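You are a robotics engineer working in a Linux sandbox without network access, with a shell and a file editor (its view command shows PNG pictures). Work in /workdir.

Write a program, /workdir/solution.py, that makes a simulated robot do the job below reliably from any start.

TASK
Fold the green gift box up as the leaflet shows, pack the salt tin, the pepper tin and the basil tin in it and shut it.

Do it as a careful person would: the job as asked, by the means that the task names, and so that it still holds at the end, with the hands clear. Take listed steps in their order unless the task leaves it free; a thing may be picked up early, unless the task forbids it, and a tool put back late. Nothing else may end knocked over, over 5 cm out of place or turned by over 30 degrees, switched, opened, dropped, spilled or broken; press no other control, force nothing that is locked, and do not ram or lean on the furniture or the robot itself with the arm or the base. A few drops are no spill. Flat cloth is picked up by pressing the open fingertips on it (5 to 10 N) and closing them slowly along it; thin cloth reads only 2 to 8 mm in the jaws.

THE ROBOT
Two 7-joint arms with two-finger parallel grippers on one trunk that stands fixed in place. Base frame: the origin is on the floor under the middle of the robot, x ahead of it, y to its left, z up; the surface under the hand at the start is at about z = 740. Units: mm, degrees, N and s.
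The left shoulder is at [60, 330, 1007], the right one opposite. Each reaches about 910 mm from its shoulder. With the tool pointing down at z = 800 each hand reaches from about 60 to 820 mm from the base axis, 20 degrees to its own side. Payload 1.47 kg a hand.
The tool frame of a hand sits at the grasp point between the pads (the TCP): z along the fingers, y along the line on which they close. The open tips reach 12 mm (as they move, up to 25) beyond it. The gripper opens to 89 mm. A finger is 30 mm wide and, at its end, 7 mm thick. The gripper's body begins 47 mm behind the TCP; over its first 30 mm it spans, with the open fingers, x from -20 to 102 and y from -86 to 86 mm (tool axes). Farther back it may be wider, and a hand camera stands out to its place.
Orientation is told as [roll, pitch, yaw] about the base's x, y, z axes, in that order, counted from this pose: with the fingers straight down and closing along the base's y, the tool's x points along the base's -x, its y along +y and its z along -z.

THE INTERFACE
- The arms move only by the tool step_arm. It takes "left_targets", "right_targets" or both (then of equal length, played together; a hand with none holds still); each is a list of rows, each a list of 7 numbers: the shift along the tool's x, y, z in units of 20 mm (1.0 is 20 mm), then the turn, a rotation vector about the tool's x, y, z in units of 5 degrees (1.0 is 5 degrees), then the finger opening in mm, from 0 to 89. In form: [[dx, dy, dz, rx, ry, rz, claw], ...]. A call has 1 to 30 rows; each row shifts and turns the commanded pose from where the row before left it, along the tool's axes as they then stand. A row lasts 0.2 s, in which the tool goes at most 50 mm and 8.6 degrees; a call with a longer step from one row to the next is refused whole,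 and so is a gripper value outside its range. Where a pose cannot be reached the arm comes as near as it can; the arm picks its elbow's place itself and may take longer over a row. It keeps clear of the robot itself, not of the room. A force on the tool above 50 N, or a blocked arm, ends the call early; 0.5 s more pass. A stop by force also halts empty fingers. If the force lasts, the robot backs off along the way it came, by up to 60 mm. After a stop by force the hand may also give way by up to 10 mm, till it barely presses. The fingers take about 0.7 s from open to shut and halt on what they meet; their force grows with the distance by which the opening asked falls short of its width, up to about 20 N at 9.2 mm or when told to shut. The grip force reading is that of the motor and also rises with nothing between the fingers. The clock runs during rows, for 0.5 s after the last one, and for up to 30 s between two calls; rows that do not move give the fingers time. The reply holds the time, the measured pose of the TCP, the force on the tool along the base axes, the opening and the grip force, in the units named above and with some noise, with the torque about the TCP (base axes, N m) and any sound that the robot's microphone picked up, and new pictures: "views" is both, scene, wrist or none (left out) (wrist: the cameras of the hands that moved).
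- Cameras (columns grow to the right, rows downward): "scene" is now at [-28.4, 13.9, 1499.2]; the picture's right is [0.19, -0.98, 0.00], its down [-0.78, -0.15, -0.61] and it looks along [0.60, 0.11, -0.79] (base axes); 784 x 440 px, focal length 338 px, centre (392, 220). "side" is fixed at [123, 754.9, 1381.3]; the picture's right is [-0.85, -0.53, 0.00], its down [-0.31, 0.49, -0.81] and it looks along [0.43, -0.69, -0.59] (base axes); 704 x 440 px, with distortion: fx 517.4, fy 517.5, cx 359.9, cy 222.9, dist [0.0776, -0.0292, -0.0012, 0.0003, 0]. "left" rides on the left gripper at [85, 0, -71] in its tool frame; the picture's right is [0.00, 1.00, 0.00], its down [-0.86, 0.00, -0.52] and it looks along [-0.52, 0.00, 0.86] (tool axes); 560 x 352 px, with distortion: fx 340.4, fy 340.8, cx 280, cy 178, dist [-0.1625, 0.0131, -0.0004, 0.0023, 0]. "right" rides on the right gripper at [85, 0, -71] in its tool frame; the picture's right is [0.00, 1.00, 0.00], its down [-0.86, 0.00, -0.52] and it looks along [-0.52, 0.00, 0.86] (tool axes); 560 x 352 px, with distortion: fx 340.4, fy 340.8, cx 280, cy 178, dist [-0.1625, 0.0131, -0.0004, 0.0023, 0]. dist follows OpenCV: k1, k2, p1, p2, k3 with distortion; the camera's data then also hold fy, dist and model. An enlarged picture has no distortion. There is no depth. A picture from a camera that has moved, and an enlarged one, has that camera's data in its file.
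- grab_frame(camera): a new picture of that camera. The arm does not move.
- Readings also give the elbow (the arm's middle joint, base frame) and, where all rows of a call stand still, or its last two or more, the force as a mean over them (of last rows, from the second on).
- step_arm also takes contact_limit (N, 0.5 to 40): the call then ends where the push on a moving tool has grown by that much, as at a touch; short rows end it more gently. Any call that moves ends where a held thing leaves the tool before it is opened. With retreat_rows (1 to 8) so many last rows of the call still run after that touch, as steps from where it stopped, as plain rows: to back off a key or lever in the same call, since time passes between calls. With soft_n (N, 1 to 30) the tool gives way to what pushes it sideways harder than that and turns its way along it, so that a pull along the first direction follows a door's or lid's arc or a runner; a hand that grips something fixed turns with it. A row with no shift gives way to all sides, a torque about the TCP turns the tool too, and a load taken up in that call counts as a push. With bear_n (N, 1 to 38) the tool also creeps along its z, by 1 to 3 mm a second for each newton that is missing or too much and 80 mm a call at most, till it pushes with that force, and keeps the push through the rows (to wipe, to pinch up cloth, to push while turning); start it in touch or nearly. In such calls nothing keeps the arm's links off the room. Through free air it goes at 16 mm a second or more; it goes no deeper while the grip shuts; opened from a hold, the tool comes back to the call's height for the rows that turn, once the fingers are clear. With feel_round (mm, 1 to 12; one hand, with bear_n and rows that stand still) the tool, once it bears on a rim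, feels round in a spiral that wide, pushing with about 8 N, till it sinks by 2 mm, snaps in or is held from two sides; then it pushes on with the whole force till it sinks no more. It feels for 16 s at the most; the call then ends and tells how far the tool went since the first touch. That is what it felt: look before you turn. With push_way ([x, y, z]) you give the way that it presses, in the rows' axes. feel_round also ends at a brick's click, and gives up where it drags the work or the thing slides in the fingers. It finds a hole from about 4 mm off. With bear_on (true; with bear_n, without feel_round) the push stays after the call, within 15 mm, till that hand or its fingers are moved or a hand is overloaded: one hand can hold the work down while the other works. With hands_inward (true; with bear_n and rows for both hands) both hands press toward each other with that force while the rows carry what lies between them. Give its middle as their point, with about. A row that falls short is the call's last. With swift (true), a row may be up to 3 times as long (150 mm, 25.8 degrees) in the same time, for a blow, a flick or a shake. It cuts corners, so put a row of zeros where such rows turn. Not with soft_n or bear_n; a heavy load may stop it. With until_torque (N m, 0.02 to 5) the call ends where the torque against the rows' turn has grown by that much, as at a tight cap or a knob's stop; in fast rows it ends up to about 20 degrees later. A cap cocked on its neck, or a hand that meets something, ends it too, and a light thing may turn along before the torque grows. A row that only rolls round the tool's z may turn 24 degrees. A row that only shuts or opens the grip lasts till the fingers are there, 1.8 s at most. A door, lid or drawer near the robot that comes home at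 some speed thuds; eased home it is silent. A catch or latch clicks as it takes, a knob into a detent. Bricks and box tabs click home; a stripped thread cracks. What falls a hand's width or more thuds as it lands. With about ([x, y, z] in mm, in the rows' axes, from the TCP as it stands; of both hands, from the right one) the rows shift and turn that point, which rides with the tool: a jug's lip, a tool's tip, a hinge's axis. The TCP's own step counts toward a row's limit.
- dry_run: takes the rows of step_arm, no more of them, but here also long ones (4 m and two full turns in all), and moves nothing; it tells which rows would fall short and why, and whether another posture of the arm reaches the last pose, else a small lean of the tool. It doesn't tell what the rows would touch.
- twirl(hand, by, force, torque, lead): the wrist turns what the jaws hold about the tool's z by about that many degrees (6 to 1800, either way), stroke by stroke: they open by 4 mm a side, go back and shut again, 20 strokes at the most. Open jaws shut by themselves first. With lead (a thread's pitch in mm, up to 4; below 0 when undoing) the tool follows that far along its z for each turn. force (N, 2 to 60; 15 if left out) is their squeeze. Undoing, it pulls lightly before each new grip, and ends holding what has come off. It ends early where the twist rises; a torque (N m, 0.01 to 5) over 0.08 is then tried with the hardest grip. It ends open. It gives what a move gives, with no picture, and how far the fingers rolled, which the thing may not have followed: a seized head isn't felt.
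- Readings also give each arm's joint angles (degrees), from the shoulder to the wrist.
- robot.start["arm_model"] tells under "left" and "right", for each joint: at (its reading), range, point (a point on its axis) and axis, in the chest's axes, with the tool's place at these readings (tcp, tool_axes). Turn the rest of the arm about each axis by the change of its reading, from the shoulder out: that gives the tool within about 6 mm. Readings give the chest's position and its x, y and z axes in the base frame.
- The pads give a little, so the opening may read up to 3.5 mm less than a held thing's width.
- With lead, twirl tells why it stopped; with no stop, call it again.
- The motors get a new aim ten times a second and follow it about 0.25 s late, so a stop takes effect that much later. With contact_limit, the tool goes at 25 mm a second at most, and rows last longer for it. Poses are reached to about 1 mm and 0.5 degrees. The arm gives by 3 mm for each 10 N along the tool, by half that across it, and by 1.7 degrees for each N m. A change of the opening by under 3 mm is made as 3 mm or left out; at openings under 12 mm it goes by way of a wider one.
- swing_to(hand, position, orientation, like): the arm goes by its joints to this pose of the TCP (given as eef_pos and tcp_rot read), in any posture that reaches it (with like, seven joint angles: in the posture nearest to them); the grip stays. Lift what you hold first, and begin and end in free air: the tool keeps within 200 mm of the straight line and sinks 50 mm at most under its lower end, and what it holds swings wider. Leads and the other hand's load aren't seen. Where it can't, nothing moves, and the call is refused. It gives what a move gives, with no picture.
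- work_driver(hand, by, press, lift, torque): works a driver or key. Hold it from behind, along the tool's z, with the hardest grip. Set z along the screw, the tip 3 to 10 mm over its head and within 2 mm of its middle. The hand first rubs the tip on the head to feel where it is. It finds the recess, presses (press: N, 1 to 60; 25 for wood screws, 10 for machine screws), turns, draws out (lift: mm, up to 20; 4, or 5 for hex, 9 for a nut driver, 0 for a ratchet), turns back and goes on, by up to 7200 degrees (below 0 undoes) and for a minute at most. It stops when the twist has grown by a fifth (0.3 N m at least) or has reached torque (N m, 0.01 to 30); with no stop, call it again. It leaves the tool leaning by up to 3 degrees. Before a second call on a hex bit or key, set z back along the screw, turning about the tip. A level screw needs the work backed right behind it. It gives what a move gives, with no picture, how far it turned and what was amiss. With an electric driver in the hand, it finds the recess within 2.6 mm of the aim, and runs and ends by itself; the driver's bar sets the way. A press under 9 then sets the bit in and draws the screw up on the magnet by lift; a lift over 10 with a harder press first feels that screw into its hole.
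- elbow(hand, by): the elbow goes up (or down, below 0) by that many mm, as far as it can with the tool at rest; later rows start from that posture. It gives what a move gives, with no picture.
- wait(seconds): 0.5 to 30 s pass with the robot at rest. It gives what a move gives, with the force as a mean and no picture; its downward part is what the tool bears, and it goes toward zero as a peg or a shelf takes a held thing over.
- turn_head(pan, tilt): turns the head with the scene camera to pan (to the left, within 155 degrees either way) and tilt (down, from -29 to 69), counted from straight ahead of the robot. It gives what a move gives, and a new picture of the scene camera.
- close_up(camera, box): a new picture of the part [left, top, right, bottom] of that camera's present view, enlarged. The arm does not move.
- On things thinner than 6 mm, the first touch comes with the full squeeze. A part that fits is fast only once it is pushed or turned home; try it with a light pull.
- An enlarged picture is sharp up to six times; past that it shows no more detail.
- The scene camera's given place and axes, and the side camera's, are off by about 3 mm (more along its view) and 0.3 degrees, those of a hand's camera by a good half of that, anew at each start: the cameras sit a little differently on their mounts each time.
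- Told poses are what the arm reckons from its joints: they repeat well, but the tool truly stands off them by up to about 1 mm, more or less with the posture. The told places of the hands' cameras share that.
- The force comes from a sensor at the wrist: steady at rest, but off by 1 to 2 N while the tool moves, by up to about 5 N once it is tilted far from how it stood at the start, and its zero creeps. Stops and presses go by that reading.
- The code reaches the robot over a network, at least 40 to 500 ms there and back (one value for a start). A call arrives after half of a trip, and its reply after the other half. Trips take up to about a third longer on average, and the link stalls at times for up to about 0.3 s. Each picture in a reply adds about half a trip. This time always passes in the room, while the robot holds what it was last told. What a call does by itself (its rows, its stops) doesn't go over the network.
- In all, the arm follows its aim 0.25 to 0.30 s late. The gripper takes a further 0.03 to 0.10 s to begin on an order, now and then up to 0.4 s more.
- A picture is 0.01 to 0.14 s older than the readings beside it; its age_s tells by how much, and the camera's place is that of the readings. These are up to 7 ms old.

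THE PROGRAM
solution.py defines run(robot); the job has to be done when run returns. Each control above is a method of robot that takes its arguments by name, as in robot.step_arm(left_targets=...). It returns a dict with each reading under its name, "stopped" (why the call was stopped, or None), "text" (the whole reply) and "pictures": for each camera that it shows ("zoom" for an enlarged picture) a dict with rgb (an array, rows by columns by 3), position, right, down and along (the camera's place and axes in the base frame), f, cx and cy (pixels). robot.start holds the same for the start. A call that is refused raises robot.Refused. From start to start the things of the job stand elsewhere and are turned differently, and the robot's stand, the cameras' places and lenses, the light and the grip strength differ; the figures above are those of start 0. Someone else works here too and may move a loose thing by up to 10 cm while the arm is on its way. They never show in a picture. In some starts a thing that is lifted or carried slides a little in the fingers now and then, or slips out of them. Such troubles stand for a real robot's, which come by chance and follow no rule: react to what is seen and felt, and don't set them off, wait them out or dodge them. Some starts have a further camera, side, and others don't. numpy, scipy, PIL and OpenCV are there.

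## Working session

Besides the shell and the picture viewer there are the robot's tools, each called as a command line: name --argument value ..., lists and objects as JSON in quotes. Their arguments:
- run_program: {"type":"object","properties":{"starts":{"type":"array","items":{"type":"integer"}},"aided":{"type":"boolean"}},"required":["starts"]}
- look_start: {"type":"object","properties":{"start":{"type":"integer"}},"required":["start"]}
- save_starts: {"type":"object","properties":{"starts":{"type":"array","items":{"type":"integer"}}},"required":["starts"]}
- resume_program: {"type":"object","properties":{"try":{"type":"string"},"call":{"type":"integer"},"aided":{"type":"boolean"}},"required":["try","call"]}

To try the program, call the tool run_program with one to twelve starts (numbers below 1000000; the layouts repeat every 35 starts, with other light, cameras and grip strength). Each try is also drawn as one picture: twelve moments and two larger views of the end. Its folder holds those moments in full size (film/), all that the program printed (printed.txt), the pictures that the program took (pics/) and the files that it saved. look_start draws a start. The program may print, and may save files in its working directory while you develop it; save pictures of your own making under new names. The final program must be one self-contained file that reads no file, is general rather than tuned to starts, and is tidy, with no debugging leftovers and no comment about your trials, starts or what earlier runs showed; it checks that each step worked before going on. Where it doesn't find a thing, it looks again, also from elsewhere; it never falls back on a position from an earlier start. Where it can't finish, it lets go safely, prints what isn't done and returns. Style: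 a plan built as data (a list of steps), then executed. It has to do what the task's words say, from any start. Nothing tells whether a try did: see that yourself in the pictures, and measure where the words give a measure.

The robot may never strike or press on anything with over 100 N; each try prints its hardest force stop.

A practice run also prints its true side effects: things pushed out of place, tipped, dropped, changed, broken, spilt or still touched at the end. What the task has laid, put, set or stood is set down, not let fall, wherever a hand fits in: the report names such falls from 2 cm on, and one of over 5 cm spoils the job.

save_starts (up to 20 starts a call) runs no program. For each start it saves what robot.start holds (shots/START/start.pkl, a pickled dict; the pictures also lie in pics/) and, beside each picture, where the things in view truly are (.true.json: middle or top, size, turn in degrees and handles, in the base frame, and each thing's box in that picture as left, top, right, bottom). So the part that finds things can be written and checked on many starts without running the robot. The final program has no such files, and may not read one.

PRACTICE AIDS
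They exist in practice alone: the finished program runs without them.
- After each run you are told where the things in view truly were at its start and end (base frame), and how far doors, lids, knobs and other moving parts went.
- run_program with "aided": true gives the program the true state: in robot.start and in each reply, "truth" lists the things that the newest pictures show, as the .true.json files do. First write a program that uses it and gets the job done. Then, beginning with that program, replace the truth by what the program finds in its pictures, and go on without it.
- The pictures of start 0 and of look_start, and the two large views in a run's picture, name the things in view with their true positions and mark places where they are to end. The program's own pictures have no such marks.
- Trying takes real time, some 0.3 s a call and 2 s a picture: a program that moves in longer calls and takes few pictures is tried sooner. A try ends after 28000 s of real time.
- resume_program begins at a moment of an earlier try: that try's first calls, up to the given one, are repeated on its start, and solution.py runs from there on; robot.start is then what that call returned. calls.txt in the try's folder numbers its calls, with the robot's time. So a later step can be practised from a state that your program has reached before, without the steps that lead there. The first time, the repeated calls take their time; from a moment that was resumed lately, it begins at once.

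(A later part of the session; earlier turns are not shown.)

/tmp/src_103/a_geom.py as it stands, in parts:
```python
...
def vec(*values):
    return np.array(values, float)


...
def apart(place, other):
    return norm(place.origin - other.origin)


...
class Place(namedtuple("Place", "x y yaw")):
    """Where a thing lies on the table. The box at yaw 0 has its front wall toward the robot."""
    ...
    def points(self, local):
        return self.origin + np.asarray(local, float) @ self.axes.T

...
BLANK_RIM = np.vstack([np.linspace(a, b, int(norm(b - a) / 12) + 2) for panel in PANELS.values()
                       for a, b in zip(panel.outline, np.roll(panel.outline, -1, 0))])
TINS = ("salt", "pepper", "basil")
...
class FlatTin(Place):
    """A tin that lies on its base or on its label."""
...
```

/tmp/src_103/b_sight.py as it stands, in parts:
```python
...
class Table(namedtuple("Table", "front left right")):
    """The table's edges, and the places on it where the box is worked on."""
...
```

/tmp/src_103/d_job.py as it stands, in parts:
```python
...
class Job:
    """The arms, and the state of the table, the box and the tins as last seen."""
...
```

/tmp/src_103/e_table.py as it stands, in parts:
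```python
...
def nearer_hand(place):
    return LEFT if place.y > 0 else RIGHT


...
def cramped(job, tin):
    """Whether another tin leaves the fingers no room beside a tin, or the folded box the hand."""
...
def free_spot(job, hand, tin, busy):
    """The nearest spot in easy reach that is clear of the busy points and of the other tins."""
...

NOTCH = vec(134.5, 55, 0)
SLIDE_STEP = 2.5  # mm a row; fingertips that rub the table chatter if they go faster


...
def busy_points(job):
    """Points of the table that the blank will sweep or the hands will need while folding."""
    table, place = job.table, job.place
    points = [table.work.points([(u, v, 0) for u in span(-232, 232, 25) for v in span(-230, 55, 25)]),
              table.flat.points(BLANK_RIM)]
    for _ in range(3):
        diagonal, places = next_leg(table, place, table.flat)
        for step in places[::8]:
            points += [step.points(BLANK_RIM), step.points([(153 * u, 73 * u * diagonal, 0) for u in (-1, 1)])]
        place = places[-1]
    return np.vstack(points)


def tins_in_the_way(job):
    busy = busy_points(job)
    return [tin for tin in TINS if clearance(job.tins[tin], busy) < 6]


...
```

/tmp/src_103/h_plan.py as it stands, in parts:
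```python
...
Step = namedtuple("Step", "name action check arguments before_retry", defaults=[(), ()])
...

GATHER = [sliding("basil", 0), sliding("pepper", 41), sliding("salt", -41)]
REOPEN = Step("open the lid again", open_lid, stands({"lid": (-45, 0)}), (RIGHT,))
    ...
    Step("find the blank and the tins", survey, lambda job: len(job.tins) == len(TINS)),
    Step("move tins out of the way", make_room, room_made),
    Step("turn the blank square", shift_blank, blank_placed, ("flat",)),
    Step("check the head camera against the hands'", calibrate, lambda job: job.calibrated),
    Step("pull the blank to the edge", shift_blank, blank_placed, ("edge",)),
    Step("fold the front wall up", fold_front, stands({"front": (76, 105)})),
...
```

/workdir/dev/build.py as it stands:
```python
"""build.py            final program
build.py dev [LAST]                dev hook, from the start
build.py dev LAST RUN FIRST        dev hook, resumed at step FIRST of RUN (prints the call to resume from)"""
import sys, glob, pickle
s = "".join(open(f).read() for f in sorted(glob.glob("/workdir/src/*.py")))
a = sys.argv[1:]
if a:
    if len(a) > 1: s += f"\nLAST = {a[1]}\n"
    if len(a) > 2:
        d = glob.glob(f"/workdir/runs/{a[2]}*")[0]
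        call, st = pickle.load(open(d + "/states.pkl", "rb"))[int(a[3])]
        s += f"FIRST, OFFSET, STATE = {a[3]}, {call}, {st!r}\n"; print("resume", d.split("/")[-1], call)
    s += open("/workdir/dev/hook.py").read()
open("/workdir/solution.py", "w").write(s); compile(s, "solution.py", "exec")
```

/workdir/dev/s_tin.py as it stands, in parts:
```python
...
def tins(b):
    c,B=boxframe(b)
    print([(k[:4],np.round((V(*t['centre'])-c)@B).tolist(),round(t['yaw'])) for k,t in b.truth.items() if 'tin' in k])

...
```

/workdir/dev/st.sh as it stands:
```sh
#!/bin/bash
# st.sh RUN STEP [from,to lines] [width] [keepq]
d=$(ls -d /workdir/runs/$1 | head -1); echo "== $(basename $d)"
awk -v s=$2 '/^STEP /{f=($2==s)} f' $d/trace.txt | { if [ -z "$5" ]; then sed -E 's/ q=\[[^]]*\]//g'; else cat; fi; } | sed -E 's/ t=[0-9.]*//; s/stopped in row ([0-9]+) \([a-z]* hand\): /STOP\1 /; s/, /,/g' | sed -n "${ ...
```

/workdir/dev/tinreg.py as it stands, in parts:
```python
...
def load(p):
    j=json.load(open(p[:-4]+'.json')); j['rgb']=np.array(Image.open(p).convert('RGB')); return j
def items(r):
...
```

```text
truly, at the end (base frame, mm): green gift box middle [479.0, 49.0, 741.0], turned -90.0 degrees; salt tin middle [484.0, 90.0, 752.0], turned -1.0 degrees; green gift box inside top [483.0, 49.0, 743.0], turned -90.0 degrees; pepper tin middle [485.0, 4.0, 752.0], turned -179.0 degrees; basil tin middle [486.0, 48.0, 752.0], turned 0.0 degrees; green gift box left wall top middle [479.0, 135.0, 804.0], turned to 92.9 degrees (shut 90.0, open 0.0); green gift box left outer wall middle [479.0, 138.0, 773.0], turned to 89.6 degrees (shut 90.0, open 0.0); green gift box left front ear middle [448.0, 134.0, 772.0], turned to 89.5 degrees (shut 90.0, open 0.0); green gift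 box left lid wing middle [480.0, 126.0, 779.0], turned to 90.2 degrees (shut 90.0, open 0.0); green gift box left inner wall middle [479.0, 131.0, 773.0], turned to 86.5 degrees (shut 90.0, open 0.0); green gift box left back ear middle [508.0, 135.0, 771.0], turned to 89.5 degrees (shut 90.0, open 0.0); green gift box lid middle [479.0, 49.0, 802.0], turned to 91.3 degrees (shut 90.0, open 0.0); green gift box right wall top middle [479.0, -36.0, 805.0], turned to 90.1 degrees (shut 90.0, open 0.0); green gift box front wall middle [425.0, 49.0, 773.0], turned to 89.2 degrees (shut 90.0, open 0.0); green gift box tuck flap middle [428.0, 49.0, 772.0], turned to 88.2 degrees (shut 90.0, open 0.0); green gift box right outer wall middle [479.0, -39.0, 773.0], turned to 89.6 degrees (shut 90.0, open 0.0)
truly, parts that move: green gift box left inner wall turns from 90 (shut) to 0 (open) degrees: 0 at the start, 0 to 113.5 on the way, 86.5 at the end; green gift box left wall top turns from 90 (shut) to 0 (open) degrees: 0 at the start, -0.1 to 94 on the way, 92.9 at the end; green gift box right lid wing turns from 90 (shut) to 0 (open) degrees: 0 at the start, -1.4 to 148.9 on the way, 89.1 at the end; green gift box left outer wall turns from 90 (shut) to 0 (open) degrees: -0 at the start, -0 to 90.5 on the way, 89.6 at the end; green gift box left back ear turns from 90 (shut) to 0 (open) degrees: 0 at the start, 0 to 151.6 on the way, 89.5 at the end; green gift box lid turns from 90 (shut) to 0 (open) degrees: -0 at the start, -37.5 to 91.4 on the way, 91.3 at the end; green gift box right back ear turns from 90 (shut) to 0 (open) degrees: 0 at the start, -0.1 to 151.5 on the way, 89.5 at the end; green gift box tuck flap turns from 90 (shut) to 0 (open) degrees: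 -0 at the start, -0.5 to 120.4 on the way, 88.2 at the end
ok 568

start 61: the program ran to its end; ended at 1391 s after 609 calls; force stops 0; side effects: none; picture: runs/103_start61/film.png
truly, at the start (base frame, mm): green gift box middle [601.0, -67.0, 741.0], turned -36.0 degrees; salt tin middle [457.0, 132.0, 749.0], turned -167.0 degrees; green gift box inside top [603.0, -63.0, 743.0], turned -36.0 degrees; pepper tin middle [552.0, -439.0, 749.0], turned 38.0 degrees; basil tin middle [422.0, -160.0, 749.0], turned 173.0 degrees; green gift box left back ear middle [562.0, 65.0, 741.0], turned to 0.0 degrees (shut 90.0, open 0.0); green gift box left inner wall middle [447.0, 44.0, 741.0], turned to 0.0 degrees (shut 90.0, open 0.0); green gift box left wall top middle [475.0, 24.0, 741.0], turned to 0.0 degrees (shut 90.0, open 0.0); green gift box left outer wall middle [504.0, 3.0, 741.0], turned to -0.0 degrees (shut 90.0, open 0.0); green gift box left lid wing middle [619.0, 130.0, 741.0], turned to 0.0 degrees (shut 90.0, open 0.0); green gift box left front ear middle [464.0, -72.0, 741.0], turned to -0.0 degrees (shut 90.0, open 0.0); green gift box back wall middle [651.0, 3.0, 741.0], turned to -0.0 degrees (shut 90.0, open 0.0); green gift box lid middle [700.0, 71.0, 741.0], turned to -0.0 degrees (shut 90.0, open 0.0); green gift box tuck flap middle [747.0, 136.0, 741.0], turned to -0.0 degrees (shut 90.0, open 0.0); green gift box front wall middle [551.0, -136.0, 741.0], turned to 0.0 degrees (shut 90.0, open 0.0); green gift box right back ear middle [738.0, -62.0, 741.0], turned to 0.0 degrees (shut 90.0, open 0.0)
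truly, at the end (base frame, mm): green gift box middle [477.0, -27.0, 741.0], turned -92.0 degrees; salt tin middle [484.0, 15.0, 752.0], turned 176.0 degrees; green gift box inside top [481.0, -27.0, 743.0], turned -92.0 degrees; pepper tin middle [483.0, -70.0, 752.0], turned 179.0 degrees; basil tin middle [479.0, -27.0, 752.0], turned 178.0 degrees; green gift box right wall top middle [474.0, -112.0, 805.0], turned to 88.6 degrees (shut 90.0, open 0.0); green gift box right outer wall middle [474.0, -115.0, 773.0], turned to 89.6 degrees (shut 90.0, open 0.0); green gift box right front ear middle [444.0, -111.0, 772.0], turned to 89.5 degrees (shut 90.0, open 0.0); green gift box right lid wing middle [476.0, -104.0, 779.0], turned to 89.4 degrees (shut 90.0, open 0.0); green gift box right inner wall middle [474.0, -108.0, 774.0], turned to 90.7 degrees (shut 90.0, open 0.0); green gift box right back ear middle [504.0, -113.0, 771.0], turned to 89.5 degrees (shut 90.0, open 0.0); green gift box left wall top middle [480.0, 58.0, 804.0], turned to 92.7 degrees (shut 90.0, open 0.0); green gift box left outer wall middle [480.0, 62.0, 773.0], turned to 89.6 degrees (shut 90.0, open 0.0); green gift box left front ear middle [449.0, 59.0, 772.0], turned to 89.5 degrees (shut 90.0, open 0.0); green gift box left lid wing middle [481.0, 50.0, 779.0], turned to 89.3 degrees (shut 90.0, open 0.0); green gift box left inner wall middle [479.0, 55.0, 773.0], turned to 86.6 degrees (shut 90.0, open 0.0)
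truly, parts that move: green gift box left back ear turns from 90 (shut) to 0 (open) degrees: 0 at the start, -1.3 to 149.9 on the way, 89.5 at the end; green gift box left inner wall turns from 90 (shut) to 0 (open) degrees: 0 at the start, 0 to 111.8 on the way, 86.6 at the end; green gift box left wall top turns from 90 (shut) to 0 (open) degrees: 0 at the start, 0 to 93.8 on the way, 92.7 at the end; green gift box left outer wall turns from 90 (shut) to 0 (open) degrees: -0 at the start, -0 to 90.4 on the way, 89.6 at the end; green gift box left lid wing turns from 90 (shut) to 0 (open) degrees: 0 at the start, -0.3 to 150.4 on the way, 89.3 at the end; green gift box left front ear turns from 90 (shut) to 0 (open) degrees: -0 at the start, -27.9 to 145.9 on the way, 89.5 at the end; green gift box back wall turns from 90 (shut) to 0 (open) degrees: -0 at the start, -0.1 to 136.1 on the way, 91 at the end; green gift box lid turns from 90 (shut) to 0 (open) degrees: -0 at the start, -23.2 to 91.5 on the way, 91.5 at the end
Trouble in 'move tins out of the way': the left hand has no proper hold
ok 609

start 62: the program ran to its end; ended at 180 s after 96 calls; force stops 0; side effects: none; picture: runs/103_start62/film.png
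truly, at the start (base frame, mm): green gift box middle [604.0, -188.0, 741.0], turned 32.0 degrees; salt tin middle [525.0, 215.0, 749.0], turned -90.0 degrees; green gift box inside top [602.0, -185.0, 743.0], turned 32.0 degrees; pepper tin middle [542.0, -386.0, 749.0], turned 169.0 degrees; basil tin middle [758.0, -377.0, 749.0], turned 113.0 degrees; green gift box tuck flap middle [470.0, 22.0, 741.0], turned to -0.0 degrees (shut 90.0, open 0.0); green gift box lid middle [513.0, -45.0, 741.0], turned to -0.0 degrees (shut 90.0, open 0.0); green gift box left lid wing middle [428.0, -99.0, 741.0], turned to 0.0 degrees (shut 90.0, open 0.0); green gift box right lid wing middle [597.0, 9.0, 741.0], turned to 0.0 degrees (shut 90.0, open 0.0); green gift box back wall middle [558.0, -116.0, 741.0], turned to -0.0 degrees (shut 90.0, open 0.0); green gift box left back ear middle [467.0, -176.0, 741.0], turned to 0.0 degrees (shut 90.0, open 0.0); green gift box right back ear middle [650.0, -59.0, 741.0], turned to 0.0 degrees (shut 90.0, open 0.0); green gift box left inner wall middle [444.0, -290.0, 741.0], turned to -0.0 degrees (shut 90.0, open 0.0); green gift box left wall top middle [473.0, -271.0, 741.0], turned to -0.0 degrees (shut 90.0, open 0.0); green gift box left outer wall middle [503.0, -253.0, 741.0], turned to -0.0 degrees (shut 90.0, open 0.0); green gift box right outer wall middle [705.0, -124.0, 741.0], turned to -0.0 degrees (shut 90.0, open 0.0)
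truly, at the end (base frame, mm): green gift box middle [604.0, -188.0, 741.0], turned 32.0 degrees; salt tin middle [523.0, 237.0, 749.0], turned 180.0 degrees; green gift box inside top [602.0, -185.0, 743.0], turned 32.0 degrees; pepper tin middle [545.0, -385.0, 749.0], turned 169.0 degrees; basil tin middle [758.0, -377.0, 749.0], turned 113.0 degrees; green gift box left inner wall middle [444.0, -290.0, 741.0], turned to -0.0 degrees (shut 90.0, open 0.0); green gift box left wall top middle [473.0, -271.0, 741.0], turned to -0.0 degrees (shut 90.0, open 0.0); green gift box left outer wall middle [503.0, -253.0, 741.0], turned to -0.0 degrees (shut 90.0, open 0.0); green gift box left front ear middle [557.0, -317.0, 741.0], turned to -0.0 degrees (shut 90.0, open 0.0); green gift box left back ear middle [467.0, -176.0, 741.0], turned to 0.0 degrees (shut 90.0, open 0.0); green gift box front wall middle [649.0, -260.0, 741.0], turned to 0.0 degrees (shut 90.0, open 0.0); green gift box left lid wing middle [428.0, -99.0, 741.0], turned to 0.0 degrees (shut 90.0, open 0.0); green gift box back wall middle [558.0, -116.0, 741.0], turned to -0.0 degrees (shut 90.0, open 0.0); green gift box lid middle [513.0, -45.0, 741.0], turned to -0.0 degrees (shut 90.0, open 0.0); green gift box tuck flap middle [470.0, 22.0, 741.0], turned to -0.0 degrees (shut 90.0, open 0.0); green gift box right front ear middle [741.0, -201.0, 741.0], turned to -0.0 degrees (shut 90.0, open 0.0)
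truly, parts that move: green gift box tuck flap turns from 90 (shut) to 0 (open) degrees: -0 at the start, -0 to -0 on the way, -0 at the end; green gift box lid turns from 90 (shut) to 0 (open) degrees: -0 at the start, -0 to -0 on the way, -0 at the end; green gift box left lid wing turns from 90 (shut) to 0 (open) degrees: 0 at the start, 0 to 0 on the way, 0 at the end; green gift box right lid wing turns from 90 (shut) to 0 (open) degrees: 0 at the start, 0 to 0 on the way, 0 at the end; green gift box back wall turns from 90 (shut) to 0 (open) degrees: -0 at the start, -0 to -0 on the way, -0 at the end; green gift box left back ear turns from 90 (shut) to 0 (open) degrees: 0 at the start, 0 to 0 on the way, 0 at the end; green gift box right back ear turns from 90 (shut) to 0 (open) degrees: 0 at the start, 0 to 0 on the way, 0 at the end; green gift box left inner wall turns from 90 (shut) to 0 (open) degrees: -0 at the start, -0 to -0 on the way, -0 at the end
Trouble in 'turn the blank square': the right hand met something beside the blank
Trouble in 'turn the blank square': the right hand met something beside the blank
Trouble in 'turn the blank square': the right hand met something beside the blank
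Trouble in 'turn the blank square': the right hand met something beside the blank
Trouble in 'turn the blank square': the right hand met something beside the blank
Not done: 2 turn the blank square

start 63: the program ran to its end; ended at 1096 s after 571 calls; force stops 0; side effects: none; picture: runs/103_start63/film.png
truly, at the start (base frame, mm): green gift box middle [541.0, 145.0, 741.0], turned -83.0 degrees; salt tin middle [484.0, 408.0, 749.0], turned -168.0 degrees; green gift box inside top [545.0, 145.0, 743.0], turned -83.0 degrees; pepper tin middle [504.0, -149.0, 749.0], turned 47.0 degrees; basil tin middle [643.0, -219.0, 749.0], turned -74.0 degrees; green gift box right inner wall middle [563.0, -43.0, 741.0], turned to 0.0 degrees (shut 90.0, open 0.0); green gift box right wall top middle [559.0, -9.0, 741.0], turned to 0.0 degrees (shut 90.0, open 0.0); green gift box left front ear middle [446.0, 243.0, 741.0], turned to -0.0 degrees (shut 90.0, open 0.0); green gift box left wall top middle [524.0, 299.0, 741.0], turned to 0.0 degrees (shut 90.0, open 0.0); green gift box left outer wall middle [528.0, 264.0, 741.0], turned to -0.0 degrees (shut 90.0, open 0.0); green gift box right outer wall middle [555.0, 26.0, 741.0], turned to -0.0 degrees (shut 90.0, open 0.0); green gift box left inner wall middle [520.0, 333.0, 741.0], turned to 0.0 degrees (shut 90.0, open 0.0); green gift box front wall middle [457.0, 135.0, 741.0], turned to 0.0 degrees (shut 90.0, open 0.0); green gift box right back ear middle [637.0, 46.0, 741.0], turned to 0.0 degrees (shut 90.0, open 0.0); green gift box right front ear middle [470.0, 27.0, 741.0], turned to -0.0 degrees (shut 90.0, open 0.0); green gift box left back ear middle [613.0, 262.0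, 741.0], turned to 0.0 degrees (shut 90.0, open 0.0)
truly, at the end (base frame, mm): green gift box middle [478.0, 50.0, 741.0], turned -92.0 degrees; salt tin middle [485.0, 91.0, 752.0], turned 177.0 degrees; green gift box inside top [482.0, 50.0, 743.0], turned -92.0 degrees; pepper tin middle [482.0, 7.0, 752.0], turned 178.0 degrees; basil tin middle [485.0, 49.0, 752.0], turned -3.0 degrees; green gift box left wall top middle [481.0, 135.0, 805.0], turned to 87.9 degrees (shut 90.0, open 0.0); green gift box left front ear middle [450.0, 136.0, 772.0], turned to 89.5 degrees (shut 90.0, open 0.0); green gift box left outer wall middle [481.0, 138.0, 773.0], turned to 89.6 degrees (shut 90.0, open 0.0); green gift box left lid wing middle [482.0, 127.0, 780.0], turned to 90.1 degrees (shut 90.0, open 0.0); green gift box left inner wall middle [481.0, 131.0, 774.0], turned to 91.4 degrees (shut 90.0, open 0.0); green gift box left back ear middle [511.0, 134.0, 771.0], turned to 89.5 degrees (shut 90.0, open 0.0); green gift box lid middle [478.0, 50.0, 803.0], turned to 90.8 degrees (shut 90.0, open 0.0); green gift box right wall top middle [475.0, -35.0, 804.0], turned to 90.7 degrees (shut 90.0, open 0.0); green gift box tuck flap middle [426.0, 52.0, 773.0], turned to 88.8 degrees (shut 90.0, open 0.0); green gift box front wall middle [423.0, 52.0, 773.0], turned to 89.2 degrees (shut 90.0, open 0.0); green gift box right outer wall middle [475.0, -39.0, 773.0], turned to 89.6 degrees (shut 90.0, open 0.0)
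truly, parts that move: green gift box right inner wall turns from 90 (shut) to 0 (open) degrees: 0 at the start, 0 to 116.9 on the way, 88.7 at the end; green gift box right wall top turns from 90 (shut) to 0 (open) degrees: 0 at the start, 0 to 92.1 on the way, 90.7 at the end; green gift box left front ear turns from 90 (shut) to 0 (open) degrees: -0 at the start, -23.5 to 144.4 on the way, 89.5 at the end; green gift box left wall top turns from 90 (shut) to 0 (open) degrees: 0 at the start, 0 to 91.4 on the way, 87.9 at the end; green gift box left outer wall turns from 90 (shut) to 0 (open) degrees: -0 at the start, -0 to 90.4 on the way, 89.6 at the end; green gift box right outer wall turns from 90 (shut) to 0 (open) degrees: -0 at the start, -0 to 90.4 on the way, 89.6 at the end; green gift box left inner wall turns from 90 (shut) to 0 (open) degrees: 0 at the start, 0 to 115.4 on the way, 91.4 at the end; green gift box front wall turns from 90 (shut) to 0 (open) degrees: 0 at the start, 0 to 144.9 on the way, 89.2 at the end
ok 571

start 64: the program ran to its end; ended at 1294 s after 589 calls; force stops 0; side effects: none; picture: runs/103_start64/film.png
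truly, at the start (base frame, mm): green gift box middle [590.0, 154.0, 741.0], turned -174.0 degrees; salt tin middle [620.0, 344.0, 749.0], turned 149.0 degrees; green gift box inside top [591.0, 150.0, 743.0], turned -174.0 degrees; pepper tin middle [504.0, -220.0, 749.0], turned -146.0 degrees; basil tin middle [678.0, -232.0, 749.0], turned 122.0 degrees; green gift box tuck flap middle [616.0, -94.0, 741.0], turned to -0.0 degrees (shut 90.0, open 0.0); green gift box right lid wing middle [508.0, -25.0, 741.0], turned to 0.0 degrees (shut 90.0, open 0.0); green gift box lid middle [608.0, -15.0, 741.0], turned to -0.0 degrees (shut 90.0, open 0.0); green gift box right front ear middle [473.0, 226.0, 741.0], turned to -0.0 degrees (shut 90.0, open 0.0); green gift box right outer wall middle [471.0, 141.0, 741.0], turned to -0.0 degrees (shut 90.0, open 0.0); green gift box right wall top middle [436.0, 138.0, 741.0], turned to -0.0 degrees (shut 90.0, open 0.0); green gift box right inner wall middle [402.0, 134.0, 741.0], turned to -0.0 degrees (shut 90.0, open 0.0); green gift box left lid wing middle [708.0, -5.0, 741.0], turned to 0.0 degrees (shut 90.0, open 0.0); green gift box front wall middle [582.0, 239.0, 741.0], turned to 0.0 degrees (shut 90.0, open 0.0); green gift box right back ear middle [491.0, 59.0, 741.0], turned to 0.0 degrees (shut 90.0, open 0.0); green gift box back wall middle [599.0, 69.0, 741.0], turned to -0.0 degrees (shut 90.0, open 0.0)
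truly, at the end (base frame, mm): green gift box middle [473.0, 22.0, 741.0], turned -91.0 degrees; salt tin middle [480.0, 68.0, 752.0], turned -2.0 degrees; green gift box inside top [477.0, 22.0, 743.0], turned -91.0 degrees; pepper tin middle [477.0, -18.0, 752.0], turned 0.0 degrees; basil tin middle [473.0, 24.0, 752.0], turned -180.0 degrees; green gift box left wall top middle [474.0, 107.0, 805.0], turned to 90.4 degrees (shut 90.0, open 0.0); green gift box left outer wall middle [474.0, 110.0, 773.0], turned to 89.6 degrees (shut 90.0, open 0.0); green gift box left front ear middle [443.0, 107.0, 772.0], turned to 89.5 degrees (shut 90.0, open 0.0); green gift box left lid wing middle [475.0, 99.0, 779.0], turned to 89.0 degrees (shut 90.0, open 0.0); green gift box left inner wall middle [474.0, 103.0, 773.0], turned to 88.9 degrees (shut 90.0, open 0.0); green gift box left back ear middle [504.0, 106.0, 771.0], turned to 89.5 degrees (shut 90.0, open 0.0); green gift box right wall top middle [471.0, -63.0, 804.0], turned to 92.7 degrees (shut 90.0, open 0.0); green gift box right outer wall middle [471.0, -67.0, 773.0], turned to 89.6 degrees (shut 90.0, open 0.0); green gift box right front ear middle [441.0, -63.0, 772.0], turned to 89.5 degrees (shut 90.0, open 0.0); green gift box right lid wing middle [473.0, -55.0, 779.0], turned to 89.9 degrees (shut 90.0, open 0.0); green gift box right inner wall middle [471.0, -60.0, 773.0], turned to 86.7 degrees (shut 90.0, open 0.0)
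truly, parts that move: green gift box tuck flap turns from 90 (shut) to 0 (open) degrees: -0 at the start, -1.5 to 119.2 on the way, 88.5 at the end; green gift box right lid wing turns from 90 (shut) to 0 (open) degrees: 0 at the start, -2.4 to 151.5 on the way, 89.9 at the end; green gift box lid turns from 90 (shut) to 0 (open) degrees: -0 at the start, -38.4 to 91.1 on the way, 91.1 at the end; green gift box right front ear turns from 90 (shut) to 0 (open) degrees: -0 at the start, -27.9 to 146.9 on the way, 89.5 at the end; green gift box right outer wall turns from 90 (shut) to 0 (open) degrees: -0 at the start, -0 to 90.4 on the way, 89.6 at the end; green gift box right wall top turns from 90 (shut) to 0 (open) degrees: -0 at the start, -0 to 93.7 on the way, 92.7 at the end; green gift box right inner wall turns from 90 (shut) to 0 (open) degrees: -0 at the start, -0 to 114.5 on the way, 86.7 at the end; green gift box left lid wing turns from 90 (shut) to 0 (open) degrees: 0 at the start, 0 to 149.6 on the way, 89 at the end
ok 589

start 65: the program ran to its end; ended at 1201 s after 553 calls; force stops 0; side effects: none; picture: runs/103_start65/film.png
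truly, at the start (base frame, mm): green gift box middle [526.0, -65.0, 741.0], turned -45.0 degrees; salt tin middle [501.0, 263.0, 749.0], turned -4.0 degrees; green gift box inside top [529.0, -63.0, 743.0], turned -45.0 degrees; pepper tin middle [470.0, -373.0, 749.0], turned -114.0 degrees; basil tin middle [725.0, -306.0, 749.0], turned -85.0 degrees; green gift box left wall top middle [416.0, 44.0, 741.0], turned to 0.0 degrees (shut 90.0, open 0.0); green gift box left outer wall middle [441.0, 19.0, 741.0], turned to -0.0 degrees (shut 90.0, open 0.0); green gift box left back ear middle [508.0, 71.0, 741.0], turned to 0.0 degrees (shut 90.0, open 0.0); green gift box left inner wall middle [392.0, 68.0, 741.0], turned to 0.0 degrees (shut 90.0, open 0.0); green gift box left lid wing middle [575.0, 125.0, 741.0], turned to 0.0 degrees (shut 90.0, open 0.0); green gift box left front ear middle [390.0, -48.0, 741.0], turned to -0.0 degrees (shut 90.0, open 0.0); green gift box back wall middle [587.0, -5.0, 741.0], turned to -0.0 degrees (shut 90.0, open 0.0); green gift box lid middle [646.0, 55.0, 741.0], turned to -0.0 degrees (shut 90.0, open 0.0); green gift box front wall middle [466.0, -126.0, 741.0], turned to 0.0 degrees (shut 90.0, open 0.0); green gift box tuck flap middle [702.0, 112.0, 741.0], turned to -0.0 degrees (shut 90.0, open 0.0); green gift box right back ear middle [663.0, -83.0, 741.0], turned to 0.0 degrees (shut 90.0, open 0.0)
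truly, at the end (base frame, mm): green gift box middle [479.0, -27.0, 741.0], turned -91.0 degrees; salt tin middle [485.0, 17.0, 752.0], turned -2.0 degrees; green gift box inside top [483.0, -27.0, 743.0], turned -91.0 degrees; pepper tin middle [485.0, -68.0, 752.0], turned 0.0 degrees; basil tin middle [483.0, -25.0, 752.0], turned -1.0 degrees; green gift box right wall top middle [477.0, -112.0, 804.0], turned to 91.9 degrees (shut 90.0, open 0.0); green gift box right outer wall middle [477.0, -115.0, 773.0], turned to 89.6 degrees (shut 90.0, open 0.0); green gift box right front ear middle [447.0, -111.0, 772.0], turned to 89.5 degrees (shut 90.0, open 0.0); green gift box right lid wing middle [478.0, -103.0, 780.0], turned to 90.9 degrees (shut 90.0, open 0.0); green gift box right inner wall middle [478.0, -108.0, 773.0], turned to 87.5 degrees (shut 90.0, open 0.0); green gift box right back ear middle [507.0, -112.0, 771.0], turned to 89.5 degrees (shut 90.0, open 0.0); green gift box left wall top middle [481.0, 59.0, 805.0], turned to 89.2 degrees (shut 90.0, open 0.0); green gift box left outer wall middle [481.0, 62.0, 773.0], turned to 89.6 degrees (shut 90.0, open 0.0); green gift box left front ear middle [450.0, 59.0, 772.0], turned to 89.5 degrees (shut 90.0, open 0.0); green gift box left lid wing middle [481.0, 50.0, 780.0], turned to 90.7 degrees (shut 90.0, open 0.0); green gift box left inner wall middle [481.0, 55.0, 774.0], turned to 90.2 degrees (shut 90.0, open 0.0)
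truly, parts that move: green gift box left wall top turns from 90 (shut) to 0 (open) degrees: 0 at the start, 0 to 92.6 on the way, 89.2 at the end; green gift box left outer wall turns from 90 (shut) to 0 (open) degrees: -0 at the start, -0 to 90.4 on the way, 89.6 at the end; green gift box left back ear turns from 90 (shut) to 0 (open) degrees: 0 at the start, -0.7 to 151.2 on the way, 89.5 at the end; green gift box left inner wall turns from 90 (shut) to 0 (open) degrees: 0 at the start, 0 to 110.6 on the way, 90.2 at the end; green gift box left lid wing turns from 90 (shut) to 0 (open) degrees: 0 at the start, 0 to 152.7 on the way, 90.7 at the end; green gift box left front ear turns from 90 (shut) to 0 (open) degrees: -0 at the start, -45.7 to 142.8 on the way, 89.5 at the end; green gift box back wall turns from 90 (shut) to 0 (open) degrees: -0 at the start, -0 to 134.8 on the way, 91.1 at the end; green gift box lid turns from 90 (shut) to 0 (open) degrees: -0 at the start, -37.2 to 90.7 on the way, 90.7 at the end
ok 553

start 66: the program ran to its end; ended at 1095 s after 570 calls; force stops 0; side effects: none; picture: runs/103_start66/film.png
truly, at the start (base frame, mm): green gift box middle [571.0, -102.0, 741.0], turned -58.0 degrees; salt tin middle [602.0, 233.0, 749.0], turned -152.0 degrees; green gift box inside top [574.0, -100.0, 743.0], turned -58.0 degrees; pepper tin middle [668.0, -379.0, 749.0], turned -84.0 degrees; basil tin middle [561.0, -347.0, 749.0], turned 118.0 degrees; green gift box left inner wall middle [469.0, 57.0, 741.0], turned to 0.0 degrees (shut 90.0, open 0.0); green gift box left wall top middle [487.0, 28.0, 741.0], turned to 0.0 degrees (shut 90.0, open 0.0); green gift box right front ear middle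 [558.0, -239.0, 741.0], turned to -0.0 degrees (shut 90.0, open 0.0); green gift box left front ear middle [441.0, -56.0, 741.0], turned to -0.0 degrees (shut 90.0, open 0.0); green gift box left outer wall middle [506.0, -1.0, 741.0], turned to -0.0 degrees (shut 90.0, open 0.0); green gift box front wall middle [499.0, -148.0, 741.0], turned to 0.0 degrees (shut 90.0, open 0.0); green gift box left back ear middle [583.0, 35.0, 741.0], turned to 0.0 degrees (shut 90.0, open 0.0); green gift box right inner wall middle [672.0, -262.0, 741.0], turned to 0.0 degrees (shut 90.0, open 0.0); green gift box right wall top middle [654.0, -233.0, 741.0], turned to 0.0 degrees (shut 90.0, open 0.0); green gift box right outer wall middle [635.0, -204.0, 741.0], turned to -0.0 degrees (shut 90.0, open 0.0); green gift box back wall middle [643.0, -56.0, 741.0], turned to -0.0 degrees (shut 90.0, open 0.0)
truly, at the end (base frame, mm): green gift box middle [529.0, -28.0, 741.0], turned -90.0 degrees; salt tin middle [536.0, 15.0, 752.0], turned 178.0 degrees; green gift box inside top [533.0, -28.0, 743.0], turned -90.0 degrees; pepper tin middle [536.0, -70.0, 752.0], turned 0.0 degrees; basil tin middle [534.0, -27.0, 752.0], turned 179.0 degrees; green gift box right wall top middle [528.0, -113.0, 805.0], turned to 90.1 degrees (shut 90.0, open 0.0); green gift box right front ear middle [498.0, -113.0, 772.0], turned to 89.5 degrees (shut 90.0, open 0.0); green gift box right outer wall middle [528.0, -117.0, 773.0], turned to 89.6 degrees (shut 90.0, open 0.0); green gift box right lid wing middle [530.0, -105.0, 779.0], turned to 89.4 degrees (shut 90.0, open 0.0); green gift box right inner wall middle [529.0, -109.0, 774.0], turned to 89.2 degrees (shut 90.0, open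 0.0); green gift box right back ear middle [558.0, -113.0, 771.0], turned to 89.5 degrees (shut 90.0, open 0.0); green gift box left wall top middle [530.0, 57.0, 804.0], turned to 92.9 degrees (shut 90.0, open 0.0); green gift box left front ear middle [499.0, 57.0, 772.0], turned to 89.5 degrees (shut 90.0, open 0.0); green gift box left outer wall middle [530.0, 60.0, 773.0], turned to 89.6 degrees (shut 90.0, open 0.0); green gift box left lid wing middle [531.0, 49.0, 779.0], turned to 89.0 degrees (shut 90.0, open 0.0); green gift box left inner wall middle [530.0, 53.0, 773.0], turned to 86.4 degrees (shut 90.0, open 0.0)
truly, parts that move: green gift box left inner wall turns from 90 (shut) to 0 (open) degrees: 0 at the start, 0 to 113.1 on the way, 86.4 at the end; green gift box left wall top turns from 90 (shut) to 0 (open) degrees: 0 at the start, 0 to 94.1 on the way, 92.9 at the end; green gift box right front ear turns from 90 (shut) to 0 (open) degrees: -0 at the start, -27.9 to 148.8 on the way, 89.5 at the end; green gift box left front ear turns from 90 (shut) to 0 (open) degrees: -0 at the start, -27.9 to 144.9 on the way, 89.5 at the end; green gift box left outer wall turns from 90 (shut) to 0 (open) degrees: -0 at the start, -0 to 90.4 on the way, 89.6 at the end; green gift box front wall turns from 90 (shut) to 0 (open) degrees: 0 at the start, 0 to 146.8 on the way, 89.2 at the end; green gift box left back ear turns from 90 (shut) to 0 (open) degrees: 0 at the start, -1.3 to 151.6 on the way, 89.5 at the end; green gift box right inner wall turns from 90 (shut) to 0 (open) degrees: 0 at the start, 0 to 118.1 on the way, 89.2 at the end
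ok 570
```

```bash
cd /workdir; grep -E "^STEP|^TIN|^LOOK" runs/103_start62/trace.txt | cut -c1-120 | head -20; dev/st.sh 103_start62 2 1,14 200; for r in 101_start27 101_start97; do grep -E "^STEP [0-3] |^TIN|^LOOK" runs/$r/trace.txt | cut -c1-120 | head -13; done
```

```text
STEP 0 find the blank and the tins (call 0) table=None
LOOK [9] [599.5, -192.2, 122.0] err=[-4.5, -4.2, 0.0]  0.5s
TIN salt [524.5, 212.5, 90.0] err=[-0.5, -2.5, 0.0] F 0
TIN pepper [539.1, -390.4, 168.0] err=[-2.9, -4.4, -1.0] F 0
TIN basil [755.0, -381.1, 114.0] err=[-3.0, -4.1, 1.0] F 0
STEP 1 move tins out of the way (call 13) table=[437.0, 296.0, -502.0]
TIN salt [524.7, 214.1, 90.0] err=[-0.3, -0.9, 0.0] F 0
LOOK [32] [600.4, -191.6, 122.3] err=[-3.5, -3.7, 0.3]  0.2s
TIN salt [522.2, 234.9, 0.0] err=[-0.8, -2.1, 0.0] F 0
TIN pepper [539.0, -390.4, 168.0] err=[-3.0, -4.4, -1.0] F 0
TIN basil [754.9, -381.0, 113.0] err=[-3.1, -4.0, 0.0] F 0
STEP 2 turn the blank square (call 36) table=[437.0, 296.0, -502.0]
LOOK [48] [600.4, -191.9, 122.3] err=[-3.5, -3.9, 0.3]  0.2s
LOOK [60] [600.4, -191.8, 122.3] err=[-3.5, -3.8, 0.3]  0.2s
LOOK [72] [600.4, -192.0, 122.2] err=[-3.5, -4.1, 0.2]  0.2s
LOOK [84] [600.2, -192.0, 122.2] err=[-3.8, -4.1, 0.2]  0.2s
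LOOK [96] [600.4, -192.0, 122.2] err=[-3.5, -4.1, 0.2]  0.2s
== 103_start62
STEP 2 turn the blank square (call 36) table=[437.0,296.0,-502.0]
  [37] shift_blank L p=[693,-31,795] F=[0,0,0] g=0.0 R p=[513,-347,794] F=[0,0,0] g=0.0  |  @604,-188,122
  [38] shift_blank/touch_down L p=[693,-31,765] F=[0,0,1] g=0.0 STOP9 the force on the tool changed  |  @604,-188,122
  [39] shift_blank/touch_down R p=[513,-347,782] F=[0,0,0] g=0.0 STOP1 the force on the tool changed |  @604,-188,122
  [40] let_go L p=[682,-25,849] F=[0,0,0] g=0.0  |  @604,-188,122
  [41] let_go R p=[513,-347,867] F=[0,0,0] g=0.0  |  @604,-188,122
  [42] rest/lift L p=[680,-24,1020] F=[0,0,0] g=0.0  |  @604,-188,122
  [43] rest L p=[441,343,1016] F=[0,0,0] g=0.0  |  @604,-188,122
  [44] rest L p=[440,340,1020] F=[0,0,0] g=0.0  |  @604,-188,122
  [45] rest/lift R p=[513,-347,1021] F=[0,0,0] g=0.0  |  @604,-188,122
  [46] rest R p=[439,-340,1020] F=[0,0,0] g=0.0  |  @604,-188,122
  [47] rest R p=[440,-341,1020] F=[0,0,0] g=0.0  |  @604,-188,122
  [48] close_up
LOOK [48] [600.4,-191.9,122.3] err=[-3.5,-3.9,0.3]  0.2s
STEP 0 find the blank and the tins (call 0) table=None
LOOK [9] [606.0, -186.9, 122.8] err=[2.0, 1.1, 0.8]  0.6s
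TIN salt [527.4, 216.0, 91.0] err=[2.4, 1.0, 1.0]
TIN pepper [544.5, -385.9, 168.0] err=[2.5, 0.1, -1.0]
TIN basil [762.0, -377.0, 114.0] err=[4.0, 0.0, 1.0]
STEP 1 move tins out of the way (call 13) table=[440.0, 292.0, -498.0]
TIN salt [524.1, 213.8, 91.0] err=[-0.9, -1.2, 1.0]
LOOK [32] [606.2, -187.2, 122.4] err=[2.2, 0.8, 0.4]  0.3s
TIN salt [527.6, 233.4, 1.0] err=[2.6, 1.4, 1.0]
TIN pepper [544.9, -386.0, 168.0] err=[2.9, -0.0, -1.0]
TIN basil [762.1, -377.0, 114.0] err=[4.1, -0.0, 1.0]
STEP 2 turn the blank square (call 36) table=[440.0, 292.0, -498.0]
LOOK [56] [570.6, -109.5, 87.2] err=[2.6, 1.5, 0.2]  0.3s
STEP 0 find the blank and the tins (call 0) table=None
LOOK [10] [597.6, -187.8, 122.1] err=[-6.4, 0.2, 0.1]  0.6s
TIN salt [522.7, 217.2, 90.0] err=[-2.3, 2.2, 0.0]
TIN pepper [537.0, -385.4, 168.0] err=[-5.0, 0.6, -1.0]
TIN basil [752.6, -376.6, 113.0] err=[-5.4, 0.4, 0.0]
STEP 1 move tins out of the way (call 14) table=[435.0, 292.0, -498.0]
TIN salt [524.7, 216.5, 90.0] err=[-0.3, 1.5, 0.0]
LOOK [33] [598.2, -187.6, 122.1] err=[-5.8, 0.4, 0.1]  0.3s
TIN salt [515.5, 233.5, 0.0] err=[-2.5, 2.5, 0.0]
TIN pepper [537.0, -385.4, 168.0] err=[-5.0, 0.6, -1.0]
TIN basil [752.6, -376.2, 113.0] err=[-5.4, 0.8, 0.0]
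STEP 2 turn the blank square (call 37) table=[435.0, 292.0, -498.0]
LOOK [57] [563.4, -110.1, 86.8] err=[-3.6, 0.9, -0.2]  0.3s
```

```bash
cd /workdir; python3 - <<'EOF'
def sub(p, a, b):
    s=open(p).read(); assert s.count(a)==1, (p, a, s.count(a)); open(p,'w').write(s.replace(a,b))
sub('src/e_table.py','''NOTCH = vec(134.5, 55, 0)
''','''NOTCH = vec(134.5, 55, 0)
FINGER_ROOM = NOTCH + [(u, v, 0) for u in (15, 35, 52) for v in (15, 35, 52)]
''')
sub('src/e_table.py','''        for step in places[::8]:
            points += [step.points(BLANK_RIM), step.points([(153 * u, 73 * u * diagonal, 0) for u in (-1, 1)])]
''','''        swept = np.vstack([BLANK_RIM, *[FINGER_ROOM * (sign, sign * diagonal, 1) for sign in (-1, 1)]])
        points += [step.points(swept) for step in places[::8]]
''')
sub('src/h_plan.py','''GATHER = [''','''MAKE_ROOM = Step("move tins out of the way", make_room, room_made)
GATHER = [''')
sub('src/h_plan.py','''    Step("move tins out of the way", make_room, room_made),
    Step("turn the blank square", shift_blank, blank_placed, ("flat",)),''','''    MAKE_ROOM,
    Step("turn the blank square", shift_blank, blank_placed, ("flat",), (MAKE_ROOM,)),''')
sub('src/h_plan.py','''("edge",)),''','''("edge",), (MAKE_ROOM,)),''')
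EOF
cat > dev/roomreg.py <<'EOF'
import sys, glob, pickle, re, numpy as np, types
def mod(d):
    S=types.ModuleType('S'); sys.modules['S']=S; exec("".join(open(f).read() for f in sorted(glob.glob(d+"/*.py"))),S.__dict__); return S
N,O=mod('/workdir/src'),mod('/tmp/src_103')
seen={}
for r in sorted(glob.glob('/workdir/runs/*/states.pkl'))[::-1]:
    n=int(re.search(r'start(\d+)',r)[1])%35
    try: st=pickle.load(open(r,'rb'))
    except Exception: continue
    if 1 in st and len(seen.setdefault(n,[]))<3:
        try: seen[n].append(pickle.loads(st[1][1]))
        except Exception as e: pass
def sim(S,s):
    job=S.Job.__new__(S.Job); job.table=S.Table(*s['table']); job.place=S.Place(*s['place']); job.tins={k:S.FlatTin(*v) for k,v in s['tins'].items()}; job.packed={}; job.latched=set()
    busy=S.busy_points(job); out=[]
    for t in S.tins_in_the_way(job):
        p=job.tins[t]
        try: g=S.free_spot(job,S.nearer_hand(p),t,busy); out.append(f"{t[0]}{'D' if S.cramped(job,t) else ''}>{S.apart(p,g):.0f}"); job.tins[t]=g
        except S.Trouble: out.append(t[0]+' NOROOM')
    return ','.join(out) or '-'
for n in sorted(seen):
    if seen[n]: print(n, round(seen[n][0]['table'][0]), ' | '.join(f"{sim(O,s)} => {sim(N,s)}" for s in seen[n]))
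EOF
python3 dev/roomreg.py
```

```text
0 389 - => - | - => - | - => -
1 385 - => - | - => - | - => -
2 331 p>83 => p>83 | p>85 => p>85 | p>81 => p>81
3 387 s>29 => s>39 | s>29 => s>39 | s>29 => s>39
4 344 p>33,b>20 => p>43,b>20 | p>33,b>19 => p>43,b>19 | p>34,b>12 => p>34,b>21
5 291 s>36,p>72 => s>36,p>72 | s>36,p>73 => s>36,p>73 | s>36,p>72 => s>36,p>72
6 385 - => - | - => -
7 388 - => p>30 | - => p>30 | - => p>22
8 339 - => p>37 | - => p>31
9 385 - => - | - => -
10 396 - => p>16 | - => p>16 | - => p>16
11 294 p>123 => p>123 | p>124 => p>124 | p>124 => p>124
12 336 s>31 => s>67 | s>32 => s>67 | s>30 => s>67
13 340 p>208 => p>208 | p>209 => p>209 | p>209 => p>209
14 390 s>9 => s>9 | s>9 => s>9 | s>9 => s>9
15 387 s>13,b>63 => s>23,b>63 | s>15,b>66 => s>25,b>66 | b>60 => s>17,b>60
16 394 s>78 => s>82 | s>77 => s>83 | s>78 => s>82
17 290 b>136 => b>136 | b>137 => b>137 | b>136 => b>136
18 337 - => - | - => - | - => -
19 338 - => - | - => - | - => -
20 341 - => -
21 290 p>38 => p>38
22 432 - => - | - => - | - => -
23 384 p>41 => p>41
24 341 p>111,b>28 => p>111,b>38
25 387 - => p>19
26 330 s>125,b>155 => s>125,b>155
27 437 s>24 => s>24,p>42 | s>15 => s>15,p>42 | s>16 => s>16,p>40
28 387 p>91 => p>91
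29 393 p>39,b>16 => p>39,b>16
30 336 - => -
31 437 s>26 => s>26 | s>19 => s>19 | s>26 => s>26
```

```bash
cd /workdir; python3 - <<'EOF'
import glob,re,numpy as np
rows={}
for f in sorted(glob.glob('runs/103_*/trace.txt')+glob.glob('runs/101_*/trace.txt')):
    t=open(f).read(); c=[int(x) for x in re.findall(r'^STEP \d+ .*\(call (\d+)\)',t,re.M)]+[int(x) for x in re.findall(r'^END (\d+)',t,re.M)]
    print(f[5:-10].ljust(13),' '.join(f'{d:3d}' for d in np.diff(c)), re.findall(r"^TINS (\[\[.*\]\]).*'LID': (\d+), 'tu': (\d+)",t,re.M) and re.findall(r"'LID': (\d+), 'tu': (\d+)",t)[-1])
EOF
grep -c "short by" runs/103_*/trace.txt | tr '\n' ' '; grep -h "short by" runs/103_start{57,66}/trace.txt runs/101_start{92,97}/trace.txt | sed -E 's/ q=\[[^]]*\]//g; s/\|.*//' | cut -c1-220 | head -12; python3 dev/build.py dev 5
```

```text
101_start101   12  23  15  22  12  18  53  30  30  27  37  24  27  19  19  21  31  19  30  19  29   7  19  19  23 ('91', '88')
101_start22    13   5  12  22  12  18  33  30  30  27  35  24  27  19  19  21 []
101_start27    13  23  37  22  12  18  33  30  30  27  37  24  27  19  19  21  31  19  30  19 103   7  19  19  23 ('91', '89')
101_start31    14  20  14  24  12  18  33  30  30  27  36  24  27  19  19  21  31  19  30  19  29   7  19  19  24 ('90', '89')
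101_start92    12   5  12  22  12  18  33  30  30  27  35  24  27  19  19  21  31  19  30  19  29   7  19  19  23 ('91', '88')
101_start97    14  23  37  22  12  18  33  30  30  27  36  24  27  19  19  21  31  19  30  19  29   7  19  19  23 ('91', '88')
103_start55    13   5  14  22  13  18  32  30  30  27  36  24  29  19  19  21  33  19  32  19  41   7  19  19  23 ('92', '88')
103_start56    13  17  14  22  13  18  32  30  30  27  35  24  27  38  19  21  33  19  32  19  31   7  19  19  23 ('91', '88')
103_start57    13   5  12  22  12  18  34  30  30  27  35  24  27  19  19  21  33  19  32  19  31   7  19  19  23 ('91', '88')
103_start58    12  23  13  22  12  18  33  30  30  27  36  24  27  19  19  21  33  19  32  19  41   7  19  19  23 ('92', '88')
103_start59    12  39  15  22  13  18  33  30  30  27  36  24  27  19  19  21  33  19  32  19  31   7  19  19  23 ('91', '88')
103_start60    12   5  32  22  12  18  33  30  30  27  35  24  27  19  19  21  33  19  32  19  31   7  19  19  23 ('91', '88')
103_start61    13  60  16  22  13  18  33  30  30  27  35  24  27  19  19  21  33  19  32  19  31   7  19  19  23 ('92', '88')
103_start62    13  23 []
103_start63    13  23  14  22  12  18  33  30  30  27  36  24  27  19  19  21  33  19  32  19  31   7  19  19  24 ('91', '89')
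103_start64    13  39  18  22  12  18  33  30  30  27  35  24  27  19  19  21  33  19  32  19  31   7  19  19  23 ('91', '88')
103_start65    13   5  15  22  13  18  33  30  30  27  35  24  27  19  19  21  33  19  32  19  31   7  19  19  23 ('91', '89')
103_start66    12  23  14  22  12  18  33  30  30  27  36  24  28  19  19  21  33  19  32  19  31   7  19  19  23 ('91', '88')
runs/103_start55/trace.txt:0 runs/103_start56/trace.txt:0 runs/103_start57/trace.txt:0 runs/103_start58/trace.txt:0 runs/103_start59/trace.txt:0 runs/103_start60/trace.txt:1 runs/103_start61/trace.txt:0 runs/103_start62/trace.txt:0 runs/103_start63/trace.txt:0 runs/103_start64/trace.txt:0 runs/103_start65/trace.txt:0 runs/103_start66/trace.txt:0   [46] t=84.7 rest/lift L p=[720, -48, 950] F=[0, 0, 0] g=0.0  (row 4: the arm is stretched; short by 35.0 mm and 0.0 degrees) 
  [47] t=85.5 rest/lift L p=[719, -48, 953] F=[0, 0, 0] g=0.0  (row 1: the arm is stretched; short by 31.0 mm and 0.0 degrees) 
  [48] t=86.3 rest/lift L p=[719, -48, 957] F=[0, 0, 0] g=0.0  (row 1: the arm is stretched; short by 31.0 mm and 0.0 degrees) 
  [49] t=87.2 rest/lift L p=[719, -47, 961] F=[0, 0, 0] g=0.0  (row 1: the arm is stretched; short by 28.0 mm and 0.0 degrees) 
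  [50] t=88.3 rest/lift L p=[718, -46, 965] F=[0, 0, 0] g=0.0  (row 1: the arm is stretched; short by 25.0 mm and 0.0 degrees) 
  [51] t=89.2 rest/lift L p=[718, -45, 968] F=[0, 0, 0] g=0.0  (row 1: the arm is stretched; short by 25.0 mm and 0.0 degrees) 
  [82] t=172.8 rest/lift L p=[626, -49, 994] F=[0, 0, 0] g=0.0  (row 2: the arm is stretched; short by 26.0 mm and 0.0 degrees) 
```

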